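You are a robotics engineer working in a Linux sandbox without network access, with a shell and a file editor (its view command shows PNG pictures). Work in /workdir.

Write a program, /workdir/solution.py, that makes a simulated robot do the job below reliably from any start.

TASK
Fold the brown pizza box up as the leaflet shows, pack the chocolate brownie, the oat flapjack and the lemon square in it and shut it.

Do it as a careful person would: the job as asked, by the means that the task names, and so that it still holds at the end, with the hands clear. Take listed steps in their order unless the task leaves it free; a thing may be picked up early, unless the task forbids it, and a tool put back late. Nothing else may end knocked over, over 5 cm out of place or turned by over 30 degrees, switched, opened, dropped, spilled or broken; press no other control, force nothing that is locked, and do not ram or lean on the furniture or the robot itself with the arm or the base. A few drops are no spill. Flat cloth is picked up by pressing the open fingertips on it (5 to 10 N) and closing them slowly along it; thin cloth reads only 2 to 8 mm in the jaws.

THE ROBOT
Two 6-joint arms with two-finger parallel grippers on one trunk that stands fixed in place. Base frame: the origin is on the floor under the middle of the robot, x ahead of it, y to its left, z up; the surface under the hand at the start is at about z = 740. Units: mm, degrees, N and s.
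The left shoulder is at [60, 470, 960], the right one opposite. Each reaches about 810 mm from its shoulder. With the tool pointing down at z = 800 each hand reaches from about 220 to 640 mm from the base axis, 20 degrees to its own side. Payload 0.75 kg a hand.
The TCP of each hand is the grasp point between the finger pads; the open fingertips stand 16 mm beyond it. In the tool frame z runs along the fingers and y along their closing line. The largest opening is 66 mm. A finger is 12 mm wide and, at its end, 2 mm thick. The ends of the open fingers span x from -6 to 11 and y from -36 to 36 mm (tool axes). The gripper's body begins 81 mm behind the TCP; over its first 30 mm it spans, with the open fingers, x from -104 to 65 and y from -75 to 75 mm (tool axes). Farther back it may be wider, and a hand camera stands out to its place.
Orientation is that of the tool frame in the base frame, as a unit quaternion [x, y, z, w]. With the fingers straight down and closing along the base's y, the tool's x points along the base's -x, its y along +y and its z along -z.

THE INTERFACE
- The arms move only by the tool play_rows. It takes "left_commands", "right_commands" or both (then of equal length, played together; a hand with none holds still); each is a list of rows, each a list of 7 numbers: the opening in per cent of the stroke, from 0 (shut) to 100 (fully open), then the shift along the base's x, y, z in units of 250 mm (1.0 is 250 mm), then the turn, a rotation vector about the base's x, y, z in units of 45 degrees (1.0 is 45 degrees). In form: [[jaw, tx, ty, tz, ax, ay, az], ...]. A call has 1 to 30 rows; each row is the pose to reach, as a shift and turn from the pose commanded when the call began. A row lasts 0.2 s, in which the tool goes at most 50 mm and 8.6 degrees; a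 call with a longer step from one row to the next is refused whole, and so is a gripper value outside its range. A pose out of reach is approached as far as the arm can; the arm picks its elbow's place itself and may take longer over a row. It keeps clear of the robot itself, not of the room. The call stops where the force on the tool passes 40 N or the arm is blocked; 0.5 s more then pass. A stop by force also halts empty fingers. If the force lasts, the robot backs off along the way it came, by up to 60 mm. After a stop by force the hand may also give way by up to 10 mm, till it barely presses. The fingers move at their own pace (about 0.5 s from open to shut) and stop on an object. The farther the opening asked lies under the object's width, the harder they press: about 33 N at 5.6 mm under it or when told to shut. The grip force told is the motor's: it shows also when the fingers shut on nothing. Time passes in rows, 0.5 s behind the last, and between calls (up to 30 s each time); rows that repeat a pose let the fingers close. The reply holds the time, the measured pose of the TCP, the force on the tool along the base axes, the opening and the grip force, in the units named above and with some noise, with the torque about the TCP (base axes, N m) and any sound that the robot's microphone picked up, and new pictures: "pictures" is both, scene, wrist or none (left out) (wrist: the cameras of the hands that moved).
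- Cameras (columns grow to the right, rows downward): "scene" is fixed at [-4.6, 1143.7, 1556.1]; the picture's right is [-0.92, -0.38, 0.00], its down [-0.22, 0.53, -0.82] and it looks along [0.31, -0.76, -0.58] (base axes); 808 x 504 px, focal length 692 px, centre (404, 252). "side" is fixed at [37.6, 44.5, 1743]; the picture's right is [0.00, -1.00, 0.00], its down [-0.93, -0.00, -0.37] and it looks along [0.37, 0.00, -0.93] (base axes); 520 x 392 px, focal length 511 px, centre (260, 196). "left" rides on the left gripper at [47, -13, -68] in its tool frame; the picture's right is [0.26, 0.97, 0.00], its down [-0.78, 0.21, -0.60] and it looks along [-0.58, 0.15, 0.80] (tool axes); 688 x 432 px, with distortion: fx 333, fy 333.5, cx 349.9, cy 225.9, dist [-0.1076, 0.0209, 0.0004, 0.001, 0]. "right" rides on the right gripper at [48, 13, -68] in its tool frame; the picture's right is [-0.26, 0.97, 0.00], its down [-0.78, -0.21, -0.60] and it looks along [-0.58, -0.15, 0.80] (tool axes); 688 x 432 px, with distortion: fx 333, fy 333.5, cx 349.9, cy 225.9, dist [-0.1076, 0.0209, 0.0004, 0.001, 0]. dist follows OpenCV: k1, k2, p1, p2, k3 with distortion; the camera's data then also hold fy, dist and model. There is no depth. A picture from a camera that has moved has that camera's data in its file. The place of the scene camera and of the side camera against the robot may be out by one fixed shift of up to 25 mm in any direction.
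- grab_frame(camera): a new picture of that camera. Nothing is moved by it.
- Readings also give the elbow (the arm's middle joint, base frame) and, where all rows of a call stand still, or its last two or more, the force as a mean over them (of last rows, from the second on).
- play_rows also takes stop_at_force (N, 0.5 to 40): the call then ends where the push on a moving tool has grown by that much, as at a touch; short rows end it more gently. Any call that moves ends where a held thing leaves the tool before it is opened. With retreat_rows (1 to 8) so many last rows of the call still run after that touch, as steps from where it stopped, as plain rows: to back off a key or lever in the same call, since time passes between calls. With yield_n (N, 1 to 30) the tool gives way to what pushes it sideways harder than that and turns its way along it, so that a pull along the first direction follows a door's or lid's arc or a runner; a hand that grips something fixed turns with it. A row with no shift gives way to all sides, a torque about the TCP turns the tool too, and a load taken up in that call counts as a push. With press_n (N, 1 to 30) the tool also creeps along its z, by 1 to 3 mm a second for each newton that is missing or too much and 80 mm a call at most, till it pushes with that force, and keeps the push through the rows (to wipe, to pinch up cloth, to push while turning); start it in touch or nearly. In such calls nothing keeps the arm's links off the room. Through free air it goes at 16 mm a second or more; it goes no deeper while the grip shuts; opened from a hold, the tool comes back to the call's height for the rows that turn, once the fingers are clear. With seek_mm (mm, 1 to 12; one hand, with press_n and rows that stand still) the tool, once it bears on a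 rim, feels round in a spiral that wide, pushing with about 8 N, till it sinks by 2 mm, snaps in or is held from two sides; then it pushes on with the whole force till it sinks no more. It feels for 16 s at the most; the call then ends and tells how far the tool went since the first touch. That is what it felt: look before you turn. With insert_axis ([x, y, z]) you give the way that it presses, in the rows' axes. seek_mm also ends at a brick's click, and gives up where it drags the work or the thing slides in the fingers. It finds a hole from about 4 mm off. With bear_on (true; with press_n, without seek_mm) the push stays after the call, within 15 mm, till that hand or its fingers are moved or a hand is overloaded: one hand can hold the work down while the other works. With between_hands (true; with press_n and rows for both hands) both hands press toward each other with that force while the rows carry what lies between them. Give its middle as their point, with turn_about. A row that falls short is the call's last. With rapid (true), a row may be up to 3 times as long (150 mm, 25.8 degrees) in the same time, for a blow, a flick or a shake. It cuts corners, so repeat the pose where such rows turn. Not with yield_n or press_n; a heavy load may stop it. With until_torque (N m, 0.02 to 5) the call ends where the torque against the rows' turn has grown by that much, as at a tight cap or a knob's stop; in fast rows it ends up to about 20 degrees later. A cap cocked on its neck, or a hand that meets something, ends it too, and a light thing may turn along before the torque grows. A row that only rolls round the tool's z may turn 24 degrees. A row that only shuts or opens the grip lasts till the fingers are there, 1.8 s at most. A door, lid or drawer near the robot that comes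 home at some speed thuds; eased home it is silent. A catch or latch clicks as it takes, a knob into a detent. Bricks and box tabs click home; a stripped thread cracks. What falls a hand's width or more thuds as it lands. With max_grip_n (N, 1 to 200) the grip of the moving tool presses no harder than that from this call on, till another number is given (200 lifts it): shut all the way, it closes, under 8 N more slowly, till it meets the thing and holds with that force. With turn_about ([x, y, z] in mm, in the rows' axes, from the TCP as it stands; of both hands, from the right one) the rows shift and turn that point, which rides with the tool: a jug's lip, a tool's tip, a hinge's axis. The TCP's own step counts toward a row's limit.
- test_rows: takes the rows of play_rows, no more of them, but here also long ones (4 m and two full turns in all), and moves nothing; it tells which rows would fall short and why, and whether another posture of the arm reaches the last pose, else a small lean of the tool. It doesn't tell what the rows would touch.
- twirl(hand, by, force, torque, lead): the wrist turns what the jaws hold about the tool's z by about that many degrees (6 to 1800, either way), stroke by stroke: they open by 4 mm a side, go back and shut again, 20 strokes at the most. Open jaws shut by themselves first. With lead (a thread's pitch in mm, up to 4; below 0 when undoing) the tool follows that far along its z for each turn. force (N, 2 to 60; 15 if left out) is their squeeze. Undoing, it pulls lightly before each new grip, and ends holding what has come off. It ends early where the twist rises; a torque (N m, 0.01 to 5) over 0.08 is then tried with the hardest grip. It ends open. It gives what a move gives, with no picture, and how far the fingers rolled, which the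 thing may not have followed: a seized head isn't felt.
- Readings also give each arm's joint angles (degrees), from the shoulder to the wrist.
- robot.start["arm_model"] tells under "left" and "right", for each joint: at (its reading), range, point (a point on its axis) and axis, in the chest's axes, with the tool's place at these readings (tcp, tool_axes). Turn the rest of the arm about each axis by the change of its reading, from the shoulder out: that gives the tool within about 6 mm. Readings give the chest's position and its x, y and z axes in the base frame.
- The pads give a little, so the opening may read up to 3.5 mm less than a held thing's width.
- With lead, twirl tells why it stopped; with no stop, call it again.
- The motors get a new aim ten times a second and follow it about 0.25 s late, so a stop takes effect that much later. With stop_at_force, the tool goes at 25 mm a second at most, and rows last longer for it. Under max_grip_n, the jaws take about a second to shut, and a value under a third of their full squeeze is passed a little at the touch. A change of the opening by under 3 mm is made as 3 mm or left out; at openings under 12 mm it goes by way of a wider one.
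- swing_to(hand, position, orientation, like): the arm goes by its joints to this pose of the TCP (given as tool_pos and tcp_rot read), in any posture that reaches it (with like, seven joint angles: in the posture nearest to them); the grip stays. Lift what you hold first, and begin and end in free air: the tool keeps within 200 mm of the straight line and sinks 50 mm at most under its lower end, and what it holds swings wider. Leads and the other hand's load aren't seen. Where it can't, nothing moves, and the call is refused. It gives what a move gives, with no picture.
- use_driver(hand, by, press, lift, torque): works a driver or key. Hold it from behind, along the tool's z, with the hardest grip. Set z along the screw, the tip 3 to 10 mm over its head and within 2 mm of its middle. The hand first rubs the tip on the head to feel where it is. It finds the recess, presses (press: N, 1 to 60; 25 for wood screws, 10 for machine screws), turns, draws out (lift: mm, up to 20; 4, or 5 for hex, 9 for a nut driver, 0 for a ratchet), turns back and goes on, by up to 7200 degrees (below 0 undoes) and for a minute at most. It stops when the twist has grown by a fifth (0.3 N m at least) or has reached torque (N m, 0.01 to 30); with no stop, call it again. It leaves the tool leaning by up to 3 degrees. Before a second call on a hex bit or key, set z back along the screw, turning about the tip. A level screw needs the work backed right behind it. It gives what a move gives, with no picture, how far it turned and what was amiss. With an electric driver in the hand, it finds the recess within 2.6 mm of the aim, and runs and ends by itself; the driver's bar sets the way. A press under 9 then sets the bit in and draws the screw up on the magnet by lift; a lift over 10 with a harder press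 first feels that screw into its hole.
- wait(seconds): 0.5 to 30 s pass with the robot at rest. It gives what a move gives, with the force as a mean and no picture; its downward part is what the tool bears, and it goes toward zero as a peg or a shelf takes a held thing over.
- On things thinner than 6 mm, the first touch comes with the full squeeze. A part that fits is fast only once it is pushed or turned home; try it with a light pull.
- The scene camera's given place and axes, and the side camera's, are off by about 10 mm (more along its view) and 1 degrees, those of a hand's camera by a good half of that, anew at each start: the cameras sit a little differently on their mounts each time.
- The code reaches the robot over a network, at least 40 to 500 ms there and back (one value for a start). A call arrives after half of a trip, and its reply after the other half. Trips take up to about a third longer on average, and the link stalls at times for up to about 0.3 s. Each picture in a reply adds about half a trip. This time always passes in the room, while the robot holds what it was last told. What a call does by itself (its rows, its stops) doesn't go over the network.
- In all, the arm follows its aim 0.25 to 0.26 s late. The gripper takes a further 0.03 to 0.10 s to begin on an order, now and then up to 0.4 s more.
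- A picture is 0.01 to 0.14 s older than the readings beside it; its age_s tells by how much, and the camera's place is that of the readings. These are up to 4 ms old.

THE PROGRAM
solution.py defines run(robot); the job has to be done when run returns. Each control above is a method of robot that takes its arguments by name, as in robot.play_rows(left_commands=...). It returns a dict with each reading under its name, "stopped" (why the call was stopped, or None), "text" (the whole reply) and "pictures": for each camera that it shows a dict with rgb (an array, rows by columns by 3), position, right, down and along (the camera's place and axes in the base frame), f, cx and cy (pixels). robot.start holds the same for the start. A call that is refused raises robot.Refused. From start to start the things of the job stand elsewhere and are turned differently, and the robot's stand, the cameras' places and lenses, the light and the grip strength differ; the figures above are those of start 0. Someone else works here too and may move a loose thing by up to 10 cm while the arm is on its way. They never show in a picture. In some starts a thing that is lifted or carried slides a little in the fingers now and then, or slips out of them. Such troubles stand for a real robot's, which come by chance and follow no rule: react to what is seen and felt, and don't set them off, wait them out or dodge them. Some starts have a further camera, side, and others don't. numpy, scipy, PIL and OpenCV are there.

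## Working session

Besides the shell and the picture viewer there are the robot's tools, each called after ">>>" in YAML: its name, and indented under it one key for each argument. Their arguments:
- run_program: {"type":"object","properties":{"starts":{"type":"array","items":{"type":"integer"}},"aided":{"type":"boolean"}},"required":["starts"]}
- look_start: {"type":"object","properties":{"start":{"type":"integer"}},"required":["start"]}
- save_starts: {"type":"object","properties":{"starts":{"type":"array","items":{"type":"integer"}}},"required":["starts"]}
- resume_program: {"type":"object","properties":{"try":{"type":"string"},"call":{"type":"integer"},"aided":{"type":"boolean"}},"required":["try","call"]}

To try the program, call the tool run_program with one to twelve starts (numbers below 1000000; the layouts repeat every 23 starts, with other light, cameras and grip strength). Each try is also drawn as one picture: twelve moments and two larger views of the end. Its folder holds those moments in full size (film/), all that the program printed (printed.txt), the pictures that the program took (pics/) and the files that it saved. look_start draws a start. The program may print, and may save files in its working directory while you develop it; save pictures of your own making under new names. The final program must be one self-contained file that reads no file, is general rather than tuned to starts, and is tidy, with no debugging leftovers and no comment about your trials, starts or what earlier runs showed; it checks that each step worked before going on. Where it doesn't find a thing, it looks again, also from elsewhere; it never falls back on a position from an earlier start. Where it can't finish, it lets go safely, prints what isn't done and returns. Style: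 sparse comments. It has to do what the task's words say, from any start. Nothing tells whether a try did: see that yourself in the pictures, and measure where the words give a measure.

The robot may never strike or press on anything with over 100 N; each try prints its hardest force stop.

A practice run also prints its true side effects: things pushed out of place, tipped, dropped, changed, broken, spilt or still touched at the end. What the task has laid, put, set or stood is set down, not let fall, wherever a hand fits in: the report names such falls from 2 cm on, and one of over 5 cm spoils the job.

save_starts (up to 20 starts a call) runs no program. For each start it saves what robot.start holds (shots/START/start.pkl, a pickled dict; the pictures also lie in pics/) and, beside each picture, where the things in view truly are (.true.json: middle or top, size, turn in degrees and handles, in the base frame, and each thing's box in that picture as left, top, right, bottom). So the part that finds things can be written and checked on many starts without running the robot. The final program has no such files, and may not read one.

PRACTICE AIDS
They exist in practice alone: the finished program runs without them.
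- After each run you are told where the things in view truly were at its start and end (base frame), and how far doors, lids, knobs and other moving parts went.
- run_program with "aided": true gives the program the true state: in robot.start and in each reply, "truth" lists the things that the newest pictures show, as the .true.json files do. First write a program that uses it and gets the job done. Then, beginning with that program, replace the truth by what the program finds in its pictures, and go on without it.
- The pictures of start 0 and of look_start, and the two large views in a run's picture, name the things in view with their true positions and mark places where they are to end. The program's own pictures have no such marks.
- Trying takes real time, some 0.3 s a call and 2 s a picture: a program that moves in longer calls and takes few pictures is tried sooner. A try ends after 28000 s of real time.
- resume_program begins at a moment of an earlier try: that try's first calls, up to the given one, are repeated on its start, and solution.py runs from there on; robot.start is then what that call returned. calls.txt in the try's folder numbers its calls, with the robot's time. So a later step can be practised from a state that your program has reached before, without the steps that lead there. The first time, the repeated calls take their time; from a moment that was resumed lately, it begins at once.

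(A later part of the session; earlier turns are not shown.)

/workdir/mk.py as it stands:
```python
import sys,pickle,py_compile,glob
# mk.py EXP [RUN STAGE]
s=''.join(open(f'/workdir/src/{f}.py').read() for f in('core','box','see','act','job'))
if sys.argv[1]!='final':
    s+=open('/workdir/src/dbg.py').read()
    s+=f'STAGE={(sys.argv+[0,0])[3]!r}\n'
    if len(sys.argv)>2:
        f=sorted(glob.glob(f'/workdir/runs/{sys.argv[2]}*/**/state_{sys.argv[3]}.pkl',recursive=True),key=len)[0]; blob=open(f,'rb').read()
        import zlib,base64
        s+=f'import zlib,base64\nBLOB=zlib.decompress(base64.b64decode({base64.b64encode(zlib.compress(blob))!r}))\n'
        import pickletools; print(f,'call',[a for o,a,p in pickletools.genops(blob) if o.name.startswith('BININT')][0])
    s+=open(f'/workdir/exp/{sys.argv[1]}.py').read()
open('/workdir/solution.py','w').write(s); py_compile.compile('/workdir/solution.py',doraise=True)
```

```bash
cd /workdir/src; ls -la . exp tmp | head -80; wc -l *.py; cat mk.py; cat core.py
```

```text
.:
total 88
drwxr-xr-x  2 agent agent  4096 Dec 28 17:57 .
drwxr-xr-x 11 agent agent  4096 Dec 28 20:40 ..
-rw-r--r--  1 agent agent 14019 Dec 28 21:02 act.py
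-rw-r--r--  1 agent agent  6066 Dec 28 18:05 box.py
-rw-r--r--  1 agent agent 12151 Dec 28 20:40 core.py
-rw-r--r--  1 agent agent  6024 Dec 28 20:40 dbg.py
-rw-r--r--  1 agent agent 20018 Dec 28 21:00 job.py
-rw-r--r--  1 agent agent 12790 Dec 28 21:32 see.py
  293 act.py
  127 box.py
  300 core.py
   88 dbg.py
  395 job.py
  236 see.py
 1439 total
import re
from collections import namedtuple

import numpy as np
import cv2
from scipy.optimize import least_squares
from scipy.spatial.transform import Rotation as Rot

X, Y, Z = np.eye(3)
ORIGIN = np.zeros(3)
TABLE = 740.0
JOINTS = [0, 1, 3, 4, 5, 6]
STIFF = np.array([1.2, 4.6, 6.0, 1.2, 2.0, 0.5])


class Trouble(Exception):
    pass


def vec(*a):
    return np.array(a, float)


def unit(v):
    return np.asarray(v, float) / np.linalg.norm(v)


def spin(w):
    return cv2.Rodrigues(np.radians(np.asarray(w, float)))[0]


def turn(axis, deg):
    return spin(unit(axis) * deg)


def rotvec(R):
    return Rot.from_matrix(R).as_rotvec(degrees=True)


def frame(z, y):
    z = unit(z)
    y = unit(y - z * (y @ z))
    return np.c_[np.cross(y, z), y, z]


class Arm:
    def __init__(self, rig, name):
        self.rig, self.name = rig, name
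        start = rig.robot.start
        m = start['arm_model'][name]
        chest = vec(0, 0, round(start['chest position'][2], -1))
        self.q0 = np.array(m['at'])[JOINTS]
        self.range = np.array(m['range'])[JOINTS]
        self.points = np.array(m['point'])[JOINTS] + chest
        self.axes = np.array([unit(a) for a in np.array(m['axis'])[JOINTS]])
        self.p0 = np.array(m['tcp']) + chest
        self.R0 = Rot.from_matrix(np.array(m['tool_axes']).T).as_matrix()
        R = Rot.from_quat(start[name + '_tcp_rot']).as_matrix()
        eye, axes = camera_pose(start['pictures'][name])
        self.mount = (eye - start[name + '_tool_pos']) @ R, R.T @ axes
        self.error = np.zeros(15)
        self.jaw, self.laden, self.adrift = 66.0, False, True
        self.slip = np.zeros(6)
        self.push = np.zeros(3)
        self.cmd = self.q = None

    @property
    def offset(self):
        return self.error[:6]

    @property
    def shift(self):
        return self.error[6:9]

    def camera(self, q, error):
        """The camera's true pose, given the errors of the joints, of the shoulder's place and of the camera's mount."""
        p, R, _, _ = self.chain(q + error[:6])
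        return p + error[6:9] + R @ (self.mount[0] + error[9:12]), R @ spin(error[12:]) @ self.mount[1]

    def chain(self, q):
        R, t = np.eye(3), np.zeros(3)
        P, A = np.zeros((6, 3)), np.zeros((6, 3))
        for i in range(6):
            P[i], A[i] = R @ self.points[i] + t, R @ self.axes[i]
            Q = spin(A[i] * (q[i] - self.q0[i]))
            R, t = Q @ R, Q @ (t - P[i]) + P[i]
        return R @ self.p0 + t, R @ self.R0, P, A

    def solve(self, p, R, q):
        q = np.array(q, float)
        for _ in range(30):
            p1, R1, P, A = self.chain(q)
            e = np.r_[p - p1, 3.5 * rotvec(R @ R1.T)]
            if np.abs(e).max() < 0.02:
                break
            J = np.r_[np.cross(A, p1 - P).T * np.pi / 180, 3.5 * A.T]
            d = J.T @ np.linalg.solve(J @ J.T + 0.002 * np.eye(6), e)
            q = np.clip(q + d * min(1, 25 / np.abs(d).max()), *self.range.T)
        return q, np.linalg.norm(e)

    def read(self, reply=None):
        r = reply or self.rig.last
        R = Rot.from_quat(r[self.name + '_tcp_rot']).as_matrix()
        q = np.array(r[self.name + '_joint angles'])[JOINTS]
        return self.solve(np.array(r[self.name + '_tool_pos']), R, q)[0]

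    def pose(self):
        p, R, _, _ = self.chain(self.read() + self.offset)
        return p + self.shift, R

    def at(self, point):
        p, R = self.pose()
        return p + R @ point

    def width(self):
        return self.rig.last[self.name + '_grip_width']

    def force(self):
        return np.array(self.rig.last[self.name + '_force'])

    def squeeze(self):
        return self.rig.last[self.name + '_grasp_force']

    def lead(self, q, slip, push):
        """How far the motors' aims must lie beyond the joints, against weight, friction and a push."""
        p, R, P, A = self.chain(q)
        mass = p - 110 * R[:, 2]
        sag = np.zeros(6)
        sag[1] = (np.cross(A[1], mass - P[1])[2] + np.cross(A[1], P[2] - P[1])[2]) / 800
        sag[2] = np.cross(A[2], mass - P[2])[2] / 600
        friction = vec(0.14, 0.05 + 0.75 * abs(sag[1]), 0.37, 0.2, 0.2, 0.17)
        return sag + friction * slip + self.strain(q, push)

    def strain(self, q, push):
        p, R, P, A = self.chain(q)
        return np.cross(A, p + 16 * R[:, 2] - P) @ push / 1000 / STIFF

    def sync(self):
        """Makes the commanded pose a known one, which after a stop it is only roughly; needs free air."""
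        if self.adrift:
            p, R, _, _ = self.chain(self.read())
            p = p + 8 * Z
            self.rig.note(self.rig.robot.swing_to(hand=self.name, position=list(p), orientation=list(Rot.from_matrix(R).as_quat()),
                                                  like=list(self.rig.last[self.name + '_joint angles'])))
            self.cmd, self.q, self.adrift = (p, R), self.read() + self.offset, False
            self.slip, self.push = np.zeros(6), np.zeros(3)

    def aim(self, point=ORIGIN):
        p, R, _, _ = self.chain(self.q)
        return p + self.shift + R @ point, R

    def posture(self, p, R):
        """The joints for a pose, with the elbow up and the wrist not flipped; None if there are none."""
        p = p - self.shift
        d = p - 200 * R[:, 2] - self.points[1]
        if np.linalg.norm(d) > 603:
            return None
        q = vec(-np.degrees(np.arctan2(d[1], d[0])), 20, 70, 0, 70, 0)
        S = self.chain(q)[1].T @ R
        q[5] = (np.degrees(np.arctan2(S[0, 1] - S[1, 0], S[0, 0] + S[1, 1])) + 180) % 360 - 180
        q, miss = self.solve(p, R, q)
        return q if miss < 0.5 and q[4] > 0 else None

    def ease(self, poses):
        """The least room, in degrees, that the joints have along these poses; below 0 if the arm can't follow."""
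        q = self.posture(*poses[0])
        if q is None:
            return -1
        room = 90
        for p, R in poses:
            q1, miss = self.solve(p - self.shift, R, q)
            if miss > 0.5 or np.abs(q1 - q).max() > 70:
                return -1
            q = q1
            room = min(room, *(q - self.range[:, 0] - 3), *(self.range[:, 1] - q - 3), 2 * q[4] - 16)
        return room

    def go(self, p, R, point=ORIGIN, jaw=None, **options):
        """Goes by the joints, through free air."""
        self.sync()
        q = self.posture(p - R @ point, R)
        if q is None:
            raise Trouble(f'the {self.name} hand cannot reach {p.round()}')
        n = int(np.abs((q - self.q) / (4, 4, 5, 7, 6, 7.5)).max()) + 2
        steps = [(self.q + (q - self.q) * t, ORIGIN, self.jaw if jaw is None else jaw) for t in np.arange(1, n + 1) / n]
        return self.follow(steps, **options)

    def move(self, *goals, speed=35.0, rate=7.0, point=ORIGIN, push=ORIGIN, jaw=None, rest=0, **options):
        """Takes a point of the tool along true poses (p, R[, push[, jaw]]); speed and rate count per row."""
        (p, R), f, q = self.aim(point), self.push, self.q
        jaw = self.jaw if jaw is None else jaw
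        steps = []
        for goal in goals:
            p1, R1 = goal[0], R if goal[1] is None else goal[1]
            f1 = goal[2] if len(goal) > 2 else push
            j0, jaw = jaw, goal[3] if len(goal) > 3 else jaw
            w = rotvec(R1 @ R.T)
            n = int(np.ceil(max(1e-3, np.linalg.norm(p1 - p) / speed, np.linalg.norm(w) / rate, np.linalg.norm(f1 - f) / 3)))
            for t in np.arange(1, n + 1) / n:
                Rt = spin(w * t) @ R
                q, miss = self.solve(p + (p1 - p) * t - Rt @ point - self.shift, Rt, q)
                if miss > 2:
                    raise Trouble(f'the {self.name} hand cannot reach {p1.round()}')
                steps.append((q, f + (f1 - f) * t, j0 + (jaw - j0) * t))
            p, R, f = p1, R1, f1
        return self.follow(steps + steps[-1:] * rest, **options)

    def follow(self, steps, **options):
        poses = []
        for q, push, jaw in steps:
            self.slip = np.clip(self.slip + (q - self.q + self.strain(q, push - self.push)) / 0.15, -1, 1)
            self.q, self.push = q, push
            poses.append((*self.chain(q - self.offset + self.lead(q, self.slip, self.push))[:2], jaw))
        return self.play(poses, **options)

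    def play(self, poses, pictures='none', **options):
        p, R = self.cmd
        rows = []
        for p1, R1, jaw in poses:
            w = rotvec(R1 @ R.T)
            n = int(np.ceil(max(1e-3, np.linalg.norm(p1 - p) / 49, np.linalg.norm(w) / 8.4)))
            rows += [(p + (p1 - p) * k / n, spin(w * k / n) @ R, jaw) for k in range(1, n + 1)]
            p, R = p1, R1
        while rows:
            p, R = self.cmd
            part = rows[:30]
            commands = [[float(np.clip(j / 0.66, 0, 100)), *((a - p) / 250), *(rotvec(B @ R.T) / 45)] for a, B, j in part]
            reply = self.rig.note(self.rig.robot.play_rows(
                **{self.name + '_commands': commands}, pictures=pictures if len(rows) <= 30 else 'none', **options))
            self.cmd, self.jaw, stop = part[-1][:2], part[-1][2], reply['stopped']
            if stop:
                self.adrift = True
                self.other().restore()
            if stop and 'left the tool' in stop and not self.laden:
                self.cmd = self.chain(self.read())[:2]
                return self.play(rows[int(re.search(r'row (\d+)', stop)[1]) - 1:], pictures, **options)
            short = [v for k, v in reply.items() if 'out of reach' in k]
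            if stop or short:
                self.cmd, self.q, self.push, self.adrift = self.chain(self.read())[:2], self.read() + self.offset, ORIGIN, True
                raise Trouble(f'the {self.name} hand was stopped: {stop or short[0]}')
            rows = rows[30:]
        return reply

    def facing(self, p, toward=0, aside=0, roll=0):
        """The tool at p, tipped toward its shoulder and aside; at no roll the camera is on the shoulder's side."""
        out = unit((p - self.points[1]) * (1, 1, 0))
        across = np.cross(Z, out)
        return spin(aside * out - toward * across) @ frame(-Z, across) @ turn(Z, roll)

    def snap(self):
        self.sync()
        reply = self.grip(66, rows=1, pictures='wrist')
        return self.read(), reply['pictures'][self.name]

    def view(self, shot=None):
        q, picture = shot or self.snap()
        return View(picture, *self.camera(q, self.error), self.name)

    def gaze(self, target, R, height):
        """Brings the camera to where the target shows between the fingers, or as near to there as the arm gets."""
        ray = R @ self.mount[1] @ vec(0, -0.25, 1)
        ideal = target + ray * height / min(ray[2], -0.6) - R @ self.mount[0]
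        ideal[2] = max(ideal[2], TABLE + height - 90)
        home = vec(380, 0.55 * self.points[1][1], ideal[2])
        for t in np.arange(0, 1.01, 0.1):
            p = ideal + t * (home - ideal)
            if 310 < p[0] < 570 and self.ease([(p, R)]) > 0:
                self.go(p, R, jaw=66)
                return True
        return False

    def park(self):
        p = vec(340, 0.8 * self.points[1][1], TABLE + 280)
        self.go(p, self.facing(p), jaw=66)

    def other(self):
        return self.rig.left if self is self.rig.right else self.rig.right

    def restore(self):
        """A stop makes both hands' commanded poses the measured ones; this takes up the former one again."""
        aim, self.cmd, self.adrift = self.cmd, self.chain(self.read())[:2], True
        self.play([(*aim, self.jaw)])

    def grip(self, jaw, rows=2, **options):
        return self.play([(*self.cmd, jaw)] * rows, **options)


class Rig:
    def __init__(self, robot):
        self.robot, self.last, self.clicks = robot, robot.start, 0
        self.arms = self.left, self.right = Arm(self, 'left'), Arm(self, 'right')

    def note(self, reply):
        if 'left_tool_pos' in reply:
            self.last = reply
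        self.clicks += sum(line.count('click') for line in reply['text'].splitlines() if line.startswith('heard'))
        return reply

    def wait(self, seconds):
        self.note(self.robot.wait(seconds=seconds))ls: cannot access 'exp': No such file or directory
ls: cannot access 'tmp': No such file or directory
cat: mk.py: No such file or directory
```

```bash
cd /workdir/src; cat box.py; cat see.py
```

```text
CARD = 3.0


def blank():
    """Each panel's parent, a point of its crease, its outward direction and its outline, all as the blank lies flat."""
    def both(half):
        return half + [(-x, y) for x, y in half[::-1]]

    parts = {
        'base': (None, (0, 0), (0, 0), both([(84, -89), (84, 89)])),
        'front': ('base', (0, -89), (0, -1), both([(84.3, -137), (84.3, -89)])),
        'top': ('front', (0, -137), (0, -1), both([(81, -144), (81, -137)])),
        'inner': ('top', (0, -144), (0, -1), both([(78, -190.8), (81, -144)])),
        'back': ('base', (0, 89), (0, 1), both([(84, 89), (84, 137)])),
        'lid': ('back', (0, 137), (0, 1), both([(80, 137), (80, 305)])),
        'flap': ('lid', (0, 305), (0, 1), both([(74.3, 305), (63, 344)])),
    }
    for name, s in (('left', -1), ('right', 1)):
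        for part, parent, hinge, out, line in (
                (' side', 'base', (84, 0), (1, 0), [(84, -85.7), (132, -85.7), (132, 85.7), (84, 85.7)]),
                (' tab', 'inner', (46, -190.8), (0, -1), [(30, -193.7), (62, -193.7), (62, -190.8), (30, -190.8)]),
                (' front ear', name + ' side', (108, -85.7), (0, -1), [(87, -145.5), (120, -145.5), (130, -127.5), (130, -85.7), (87, -85.7)]),
                (' back ear', name + ' side', (108, 85.7), (0, 1), [(87, 85.7), (130, 85.7), (130, 119.5), (120.3, 140), (87, 140)]),
                (' wing', 'lid', (80, 221), (1, 0), [(80, 141), (93, 147.4), (106.2, 160.8), (114.2, 175), (119.2, 185.5), (119.2, 282), (80, 297)])):
            parts[name + part] = parent, (s * hinge[0], hinge[1]), (s * out[0], out[1]), [(s * x, y) for x, y in line[::s]]
    return {name: Panel(*part) for name, part in parts.items()}


class Panel:
    def __init__(self, parent, hinge, out, outline):
        self.parent, self.hinge, self.out = parent, vec(*hinge, CARD / 2), vec(*out, 0)
        a = np.array([(*p, 0) for p in outline], float)
        b = np.roll(a, -1, 0)
        sides = np.array([unit(n) for n in np.cross(b - a, Z)])
        self.corners = np.r_[a, a + CARD * Z]
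        self.normals, self.levels = np.r_[sides, [Z, -Z]], np.r_[(sides * a).sum(1), CARD, 0]
        # Points along the edges, each with the normals of the cut side and of the face that meet there.
        rim = [(p + t * (q - p) + CARD * Z * (face > 0), n, face * Z) for p, q, n in zip(a, b, sides) for face in (1, -1)
               for count in [int(np.linalg.norm(q - p) / 5)] for t in (np.arange(count) + 0.5) / max(count, 1)]
        self.rim, self.cut, self.face = np.transpose(rim, (1, 0, 2))


PANELS = blank()


class Box:
    def __init__(self, x, y, yaw, angle=None):
        self.x, self.y, self.yaw = x, y, yaw
        self.angle = dict(angle or dict.fromkeys(PANELS, 0.0))

    @property
    def R(self):
        return turn(Z, self.yaw)

    def __call__(self, *p):
        return vec(self.x, self.y, TABLE) + self.R @ vec(*p)

    def local(self, p):
        return (p - self(0, 0, 0)) @ self.R

    def bent(self, angles):
        return Box(self.x, self.y, self.yaw, {**self.angle, **angles})

    def moved(self, x, y, yaw):
        return Box(x, y, yaw, self.angle)

    def frames(self):
        out = {'base': (self.R, self(0, 0, 0))}
        for name, panel in PANELS.items():
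            if panel.parent:
                R, t = out[panel.parent]
                Q = turn(np.cross(panel.out, Z), self.angle[name])
                out[name] = R @ Q, t + R @ (panel.hinge - Q @ panel.hinge)
        return out

    def on(self, name, p):
        """Where a point of a panel is, given as the blank lies flat."""
        R, t = self.frames()[name]
        return R @ p + t

    def corners(self):
        return [PANELS[name].corners @ R.T + t for name, (R, t) in self.frames().items()]

    def footprint(self):
        """Points of the edges that are near the table, in the box's own axes."""
        points = np.concatenate([self.local(PANELS[name].rim[::3] @ R.T + t) for name, (R, t) in self.frames().items()])
        return points[points[:, 2] < 35]

    def cast(self, eye, points):
        """How far along the rays from the eye to the points each panel is met; 1 is at the point."""
        depths = []
        for name, (R, t) in self.frames().items():
            panel = PANELS[name]
            slope = (points - eye) @ R @ panel.normals.T
            reach = (panel.levels - panel.normals @ ((eye - t) @ R)) / np.where(abs(slope) < 1e-9, 1e-9, slope)
            enter, leave = np.where(slope <= -1e-9, reach, 0).max(1), np.where(slope > -1e-9, reach, 9).min(1)
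            depths.append(np.where(enter < leave, enter, np.inf))
        return np.array(depths)

    def contour(self, eye):
        """The edges that show from the eye: points, outward normals, panels, widths of the cut side, and whether no card is behind."""
        found = []
        for i, (name, (R, t)) in enumerate(self.frames().items()):
            panel = PANELS[name]
            ray = panel.rim - (eye - t) @ R
            a, b = (ray * panel.cut).sum(1)[:, None], (ray * panel.face).sum(1)[:, None]
            normal = (abs(b) * panel.cut + abs(a) * panel.face) / np.hypot(a, b)
            cut = CARD * (a < 0) * abs(a) / np.hypot(a, b)
            found.append(np.c_[panel.rim @ R.T + t, normal @ R.T, np.full(len(ray), i), cut][a[:, 0] * b[:, 0] < 0])
        found = np.concatenate(found)
        P, N, which, cut = found[:, :3], found[:, 3:6], found[:, 6].astype(int), found[:, 7]
        far = np.linalg.norm(P - eye, axis=1)
        own, near, wide = (self.cast(eye, P + d * N) for d in (-0.3, 1.0, 4.0))
        behind = (np.minimum(near, wide).min(0) - 1) * far
        keep = (own.argmin(0) == which) & (behind > 7)
        return (P - 0.3 * cut[:, None] * N)[keep], N[keep], which[keep], cut[keep], np.isinf(behind[keep])


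def carried(name):
    """The numbers of the panels that turn with this one."""
    names = [name]
    for other, panel in PANELS.items():
        if panel.parent in names:
            names.append(other)
    return [list(PANELS).index(n) for n in names]


FINGERS = [[(0, 120), (232, 102), (235, 165), (112, 432), (0, 432)], [(455, 160), (688, 242), (688, 432), (462, 432), (430, 205)]]
BROWN = 0.17


def camera_pose(picture):
    return np.array(picture['position'], float), Rot.from_matrix(np.c_[picture['right'], picture['down'], picture['along']]).as_matrix()


class View:
    """A picture, and where its camera stood; hand names the gripper whose open fingers are in it."""

    def __init__(self, picture, p, R, hand=None):
        self.p, self.R = p, R
        self.focal, self.centre = vec(picture['f'], picture.get('fy', picture['f'])), vec(picture['cx'], picture['cy'])
        self.dist = picture.get('dist', (0,) * 5)
        self.rgb = cv2.GaussianBlur(picture['rgb'].astype(np.float32), (0, 0), 0.8)
        red, green, blue = cv2.split(self.rgb + 10)
        self.tint, self.warmth, self.light = np.log(red / blue), red - blue, np.log(green)
        self.open = np.ones(red.shape, np.float32)
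        for finger in FINGERS if hand else ():
            cv2.fillPoly(self.open, [np.int32([(u if hand == 'left' else 695 - u, v) for u, v in finger])], 0)
        dark = cv2.morphologyEx(np.uint8(self.rgb.max(2) < 0.36 * np.percentile(self.rgb.max(2), 95)), cv2.MORPH_OPEN, np.ones((5, 5)))
        self.clear = self.open * (1 - cv2.dilate(dark, np.ones((7, 7))))

    def project(self, P):
        Q = (P - self.p) @ self.R
        x, y = (Q[..., i] / np.maximum(Q[..., 2], 1) for i in (0, 1))
        k1, k2, p1, p2, k3 = self.dist
        r = x * x + y * y
        g = 1 + r * (k1 + r * (k2 + r * k3))
        uv = np.stack([x * g + 2 * p1 * x * y + p2 * (r + 2 * x * x), y * g + p1 * (r + 2 * y * y) + 2 * p2 * x * y], -1)
        return np.where((r > 3)[..., None], -9, uv * self.focal + self.centre - 0.5).astype(np.float32)

    def sample(self, P, *layers):
        """The layers' values at a two-dimensional array of points; 0 outside the picture."""
        uv = self.project(P)
        return [cv2.remap(layer, uv, None, cv2.INTER_LINEAR) for layer in layers]

    def edges(self, box, reach):
        """Looks across the box's expected edges for the real ones, up to reach mm away."""
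        P, N, which, cut, free = box.contour(self.p)
        uv = self.project(np.array([P, P + N]))
        pixel = 1 / np.clip(np.linalg.norm(uv[1] - uv[0], axis=1), 0.05, 20)
        step = np.maximum(0.7 * pixel, reach / 15)
        offset = step[:, None] * np.arange(-19, 20)
        warmth, tint, light, clear, opened = self.sample(
            P[:, None] + offset[..., None] * N[:, None], self.warmth, self.tint, self.light, self.clear, self.open)

        def drop(a):
            return a[:, 1:-5] + a[:, 2:-4] - a[:, 4:-2] - a[:, 5:-1]

        outline = drop(warmth) / 60 * (tint[:, :-6] > BROWN) * (tint[:, :-6] - tint[:, 6:] > 0.12) * (np.minimum(clear[:, :-6], clear[:, 6:]) > 0.99)
        inner = abs(drop(light)) / 0.25 * (np.minimum(tint[:, :-6], tint[:, 6:]) > BROWN) * (np.minimum(opened[:, :-6], opened[:, 6:]) > 0.99)
        strength = np.where(free[:, None], outline, inner)
        best = (strength * (abs(offset[:, 3:-3]) < (reach + 0.7 * pixel)[:, None]))[:, 1:-1].argmax(1) + 1
        rows = np.arange(len(P))
        a, b, c = (strength[rows, best + i] for i in (-1, 0, 1))
        miss = offset[rows, best + 3] + step * np.clip(0.5 * (a - c) / np.minimum(a - 2 * b + c, -1e-6), -0.5, 0.5)
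        shown = np.where(free, clear[:, 15:24].min(1), opened[:, 15:24].min(1)) > 0.99
        found = (b > 0.5) & (b >= np.maximum(a, c)) & (abs(miss) < reach + pixel)
        return Edges(P, N, which, free, miss, np.hypot(0.6 * pixel, 0.3 + 0.2 * cut), shown, found)


Edges = namedtuple('Edges', 'points normals which free miss noise shown found')


def fit(box, views, creases=(), reaches=(16, 10, 6, 4, 2.5, 2), firm=(0.6, 0.12), slack=(20, 10), skip=()):
    """Moves the box, the named creases and, as far as firm lets them, the cameras onto the edges in the views.

    Each crease comes with the doubt about its angle. Returns the box, the share of its outline that was met,
    and the information matrix of the unknowns.
    """
    box, count = box.bent({}), 3 + len(creases)
    spread = np.r_[slack[0], slack[0], slack[1], [creases[name] for name in creases], np.tile(np.repeat(firm, 3), len(views))]
    total = np.zeros(len(spread))
    for reach in reaches:
        frames, rows, misses, noises, shown = box.frames(), [], [], [], 0
        for i, view in enumerate(views):
            e = view.edges(box, reach)
            use = e.found & (e.free | (reach < 3)) & ~np.isin(e.which, skip)
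            P, N = e.points[use], e.normals[use]
            J = np.zeros((len(P), len(spread)))
            J[:, :2], J[:, 2] = N[:, :2], np.radians(np.cross(P - box(0, 0, 0), N)[:, 2])
            for k, name in enumerate(creases):
                (R, t), panel = frames[name], PANELS[name]
                J[:, 3 + k] = np.radians(np.cross(P - R @ panel.hinge - t, N) @ R @ np.cross(panel.out, Z)) * np.isin(e.which[use], carried(name))
            J[:, count + 6 * i:count + 6 * i + 6] = -np.c_[N, np.radians(np.cross(P - view.p, N))]
            rows.append(J)
            misses.append(e.miss[use])
            noises.append(e.noise[use] * np.where(e.free[use], 1, 3))
            shown += (e.shown & e.free).sum()
        J, miss, noise = np.concatenate(rows), np.concatenate(misses), np.concatenate(noises)
        x = np.zeros(len(spread))
        for scale in reach / np.arange(1.5, 7):
            width = np.hypot(noise, scale)
            weight = 0.2 / width ** 2 / (1 + ((miss - J @ x) / width) ** 2) ** 2
            H = J.T @ (J * weight[:, None]) + np.diag(spread ** -2.0)
            x = np.linalg.solve(H, J.T @ (weight * miss) - total / spread ** 2)
        total += x
        box.x, box.y, box.yaw = vec(box.x, box.y, box.yaw) + x[:3]
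        for name, change in zip(creases, x[3:]):
            box.angle[name] += change
        for view, change in zip(views, x[count:].reshape(-1, 6)):
            view.p, view.R = view.p + change[:3], spin(change[3:]) @ view.R
    met = sum((e.found & e.free & (abs(e.miss) < 3 * e.noise)).sum() for e in (view.edges(box, 3) for view in views))
    return box, met / max(shown, 30), H


def tally(box, views):
    """For each panel, how much of its edges should show and how much of that is found."""
    edges = [view.edges(box, 1.5) for view in views]
    return [sum(np.bincount(e.which, e.shown * np.where(e.free, 1, 0.6) * (e.found | every), len(PANELS)) for e in edges) for every in (True, False)]


def merit(box, views):
    shown, found = tally(box, views)
    return 1.5 * found.sum() - 0.5 * shown.sum()


def scan(box, views, name, low, high):
    """The box with this crease at the angle that brings out the most edges."""
    angle = box.angle[name]
    return max((box.bent({name: a}) for a in np.arange(low, high + 1, 3.0)), key=lambda b: merit(b, views) - 0.03 * abs(b.angle[name] - angle))


def recognise(guess, views, unsure):
    """The box as the views show it, or None; unsure holds ranges for the creases that may have moved."""
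    doubts = {name: 3 for name, angle in guess.angle.items() if angle or name in unsure}
    box, met, H = fit(guess, views, doubts, reaches=(25, 16, 10, 6, 4, 2.5, 2), skip=[i for name in unsure for i in carried(name)])
    if np.linalg.inv(H).diagonal()[:2].max() > 3 ** 2:
        return None
    for name in [name for name in PANELS if name in unsure]:
        box = scan(box, views, name, *unsure[name])
    if unsure:
        fits = [fit(box, views, {**doubts, **dict.fromkeys(unsure, doubt)}, reaches=reaches) for doubt, reaches in ((20, (16, 10, 6, 4, 2.5, 2)), (4, (4, 2.5, 2)))]
        box, met, _ = max(fits, key=lambda fitted: merit(fitted[0], views))
    return box if met > 0.85 else None


class Grid:
    """Square cells on a level plane."""

    def __init__(self, centre, half, cell, z=TABLE):
        self.cell, self.low = cell, np.array(centre[:2]) - half
        x, y = (self.low[i] + cell * np.arange(int(2 * np.broadcast_to(half, 2)[i] / cell) + 1) for i in (0, 1))
        self.points = np.dstack([*np.meshgrid(x, y), np.full((len(y), len(x)), z)])

    def cover(self, shapes, eye=None):
        """The cells that convex bodies hide from the eye, or from straight above."""
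        mask = np.zeros(self.points.shape[:2], np.uint8)
        for P in shapes:
            if eye is not None:
                P = eye + (P - eye) * ((eye[2] - self.points[0, 0, 2]) / np.maximum(eye[2] - P[:, 2:], 20))
            cv2.fillConvexPoly(mask, cv2.convexHull(np.int32(8 * (P[:, :2] - self.low) / self.cell)), 1, shift=3)
        return mask


def search(box, views, span, turns):
    """The place, within span mm and so many degrees, at which the box's outline covers the most card."""
    grid, inner = Grid(box(0, 70, 0), 400 + span, 4), Grid(box(0, 70, 0), 400, 4)
    cards = []
    for view in views:
        tint, clear = view.sample(grid.points, view.tint, view.clear)
        cards.append(np.clip((tint - BROWN) * 10, -1, 1) * clear)
    ranked = []
    for yaw in box.yaw + np.arange(-turns, turns + 1, 3):
        shapes = box.moved(box.x, box.y, yaw).corners()
        score = sum(cv2.matchTemplate(card, np.float32(inner.cover(shapes, view.p)), cv2.TM_CCORR) for card, view in zip(cards, views))
        _, most, _, (i, j) = cv2.minMaxLoc(score)
        ranked.append((most, box.x + 4 * i - span, box.y + 4 * j - span, yaw))
    return box.moved(*max(ranked)[1:])


class Table:
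    """Where the table's near edge runs, and how far each place on it is from the other things."""

    def __init__(self, box, views):
        self.grid = grid = Grid((450, 200), (400, 650), 4)
        card, around = (cv2.dilate(grid.cover(box.corners()), np.ones((n, n))) > 0 for n in (5, 25))
        bare, seen = np.zeros((2, *card.shape))
        for view in views:
            tint, clear = view.sample(grid.points, view.tint, view.clear)
            ring = around & ~card & (clear > 0.99)
            if ring.sum() > 300:
                bare += (clear > 0.99) & (abs(tint - np.median(tint[ring])) < 0.08)
                seen += clear > 0.99
        first = cv2.morphologyEx(np.uint8((bare > 0.5 * seen) | card), cv2.MORPH_OPEN, np.ones((9, 9))).argmax(1)
        near = (abs(grid.points[:, 0, 1] - 300) < 350) & ~card[np.arange(len(first)), first]
        self.edge = np.median(grid.points[0, first[near], 0])
        free = (bare > 0.25 * seen) | card | (grid.points[..., 0] < self.edge + 16)
        free = cv2.morphologyEx(np.uint8(free), cv2.MORPH_CLOSE, np.ones((5, 5)))
        self.gap = grid.cell * (cv2.distanceTransform(free, cv2.DIST_L2, 5) - cv2.distanceTransform(1 - free, cv2.DIST_L2, 5))

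    def room(self, box, points):
        """The least gap between points of the box and other things."""
        cells = np.int32(((points @ box.R.T + box(0, 0, 0))[:, :2] - self.grid.low) / self.grid.cell + 0.5)
        i, j = np.clip(cells, 0, np.array(self.gap.shape[::-1]) - 1).T
        return self.gap[j, i].min()


ERRORS = vec(1, 1, 1, 3, 3, 3, 6, 4, 1.5, 4, 4, 4, 0.6, 0.6, 0.6)


def sight(box, view, rough):
    """Where a camera of unknown error stood against the flat blank, and how well that is known; None if it can't tell."""
    seen = search(box, [view], 120, 12) if rough else box
    for first in ((25,), (50, 50, 40, 30, 25), (60, 60, 40, 40, 25))[:3 if rough else 1]:
        seen, met, H = fit(seen, [view], reaches=(*first, 16, 10, 6, 4, 2.5, 2), firm=(20, 8), slack=(1e-3, 1e-3))
        if met > 0.9:
            spread = np.linalg.inv(H[3:, 3:]) + np.diag([0.4] * 3 + [0.07] * 3) ** 2
            return seen.local(view.p), seen.R.T @ view.R, np.linalg.cholesky(np.linalg.inv(spread)).T


def calibrate(box, sights):
    """Finds the blank's place and the arms' errors that explain the sights; tells which share of them agrees."""
    arms = list(sights)

    def misses(x):
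        placed, out = box.moved(*x[:3]), []
        for arm, error in zip(arms, x[3:].reshape(-1, 15)):
            for q, p, R, weight in sights[arm]:
                eye, axes = arm.camera(q, error)
                out.append(weight @ np.r_[placed(*p) - eye, rotvec(placed.R @ R @ axes.T)])
        return np.array(out)

    x = np.r_[box.x, box.y, box.yaw, np.concatenate([arm.error for arm in arms])]
    trust = np.ones((sum(map(len, sights.values())), 1))
    for _ in range(4):
        x = least_squares(lambda x: np.r_[(misses(x) * trust).ravel(), x[3:] / np.tile(ERRORS, len(arms))], x, max_nfev=4).x
        size = np.linalg.norm(misses(x), axis=1, keepdims=True)
        trust = 1 / np.sqrt(1 + (size / max(4, np.median(size))) ** 4)
    for arm, error in zip(arms, x[3:].reshape(-1, 15)):
        arm.error = error
    return box.moved(*x[:3]), np.mean(size < 7)
```

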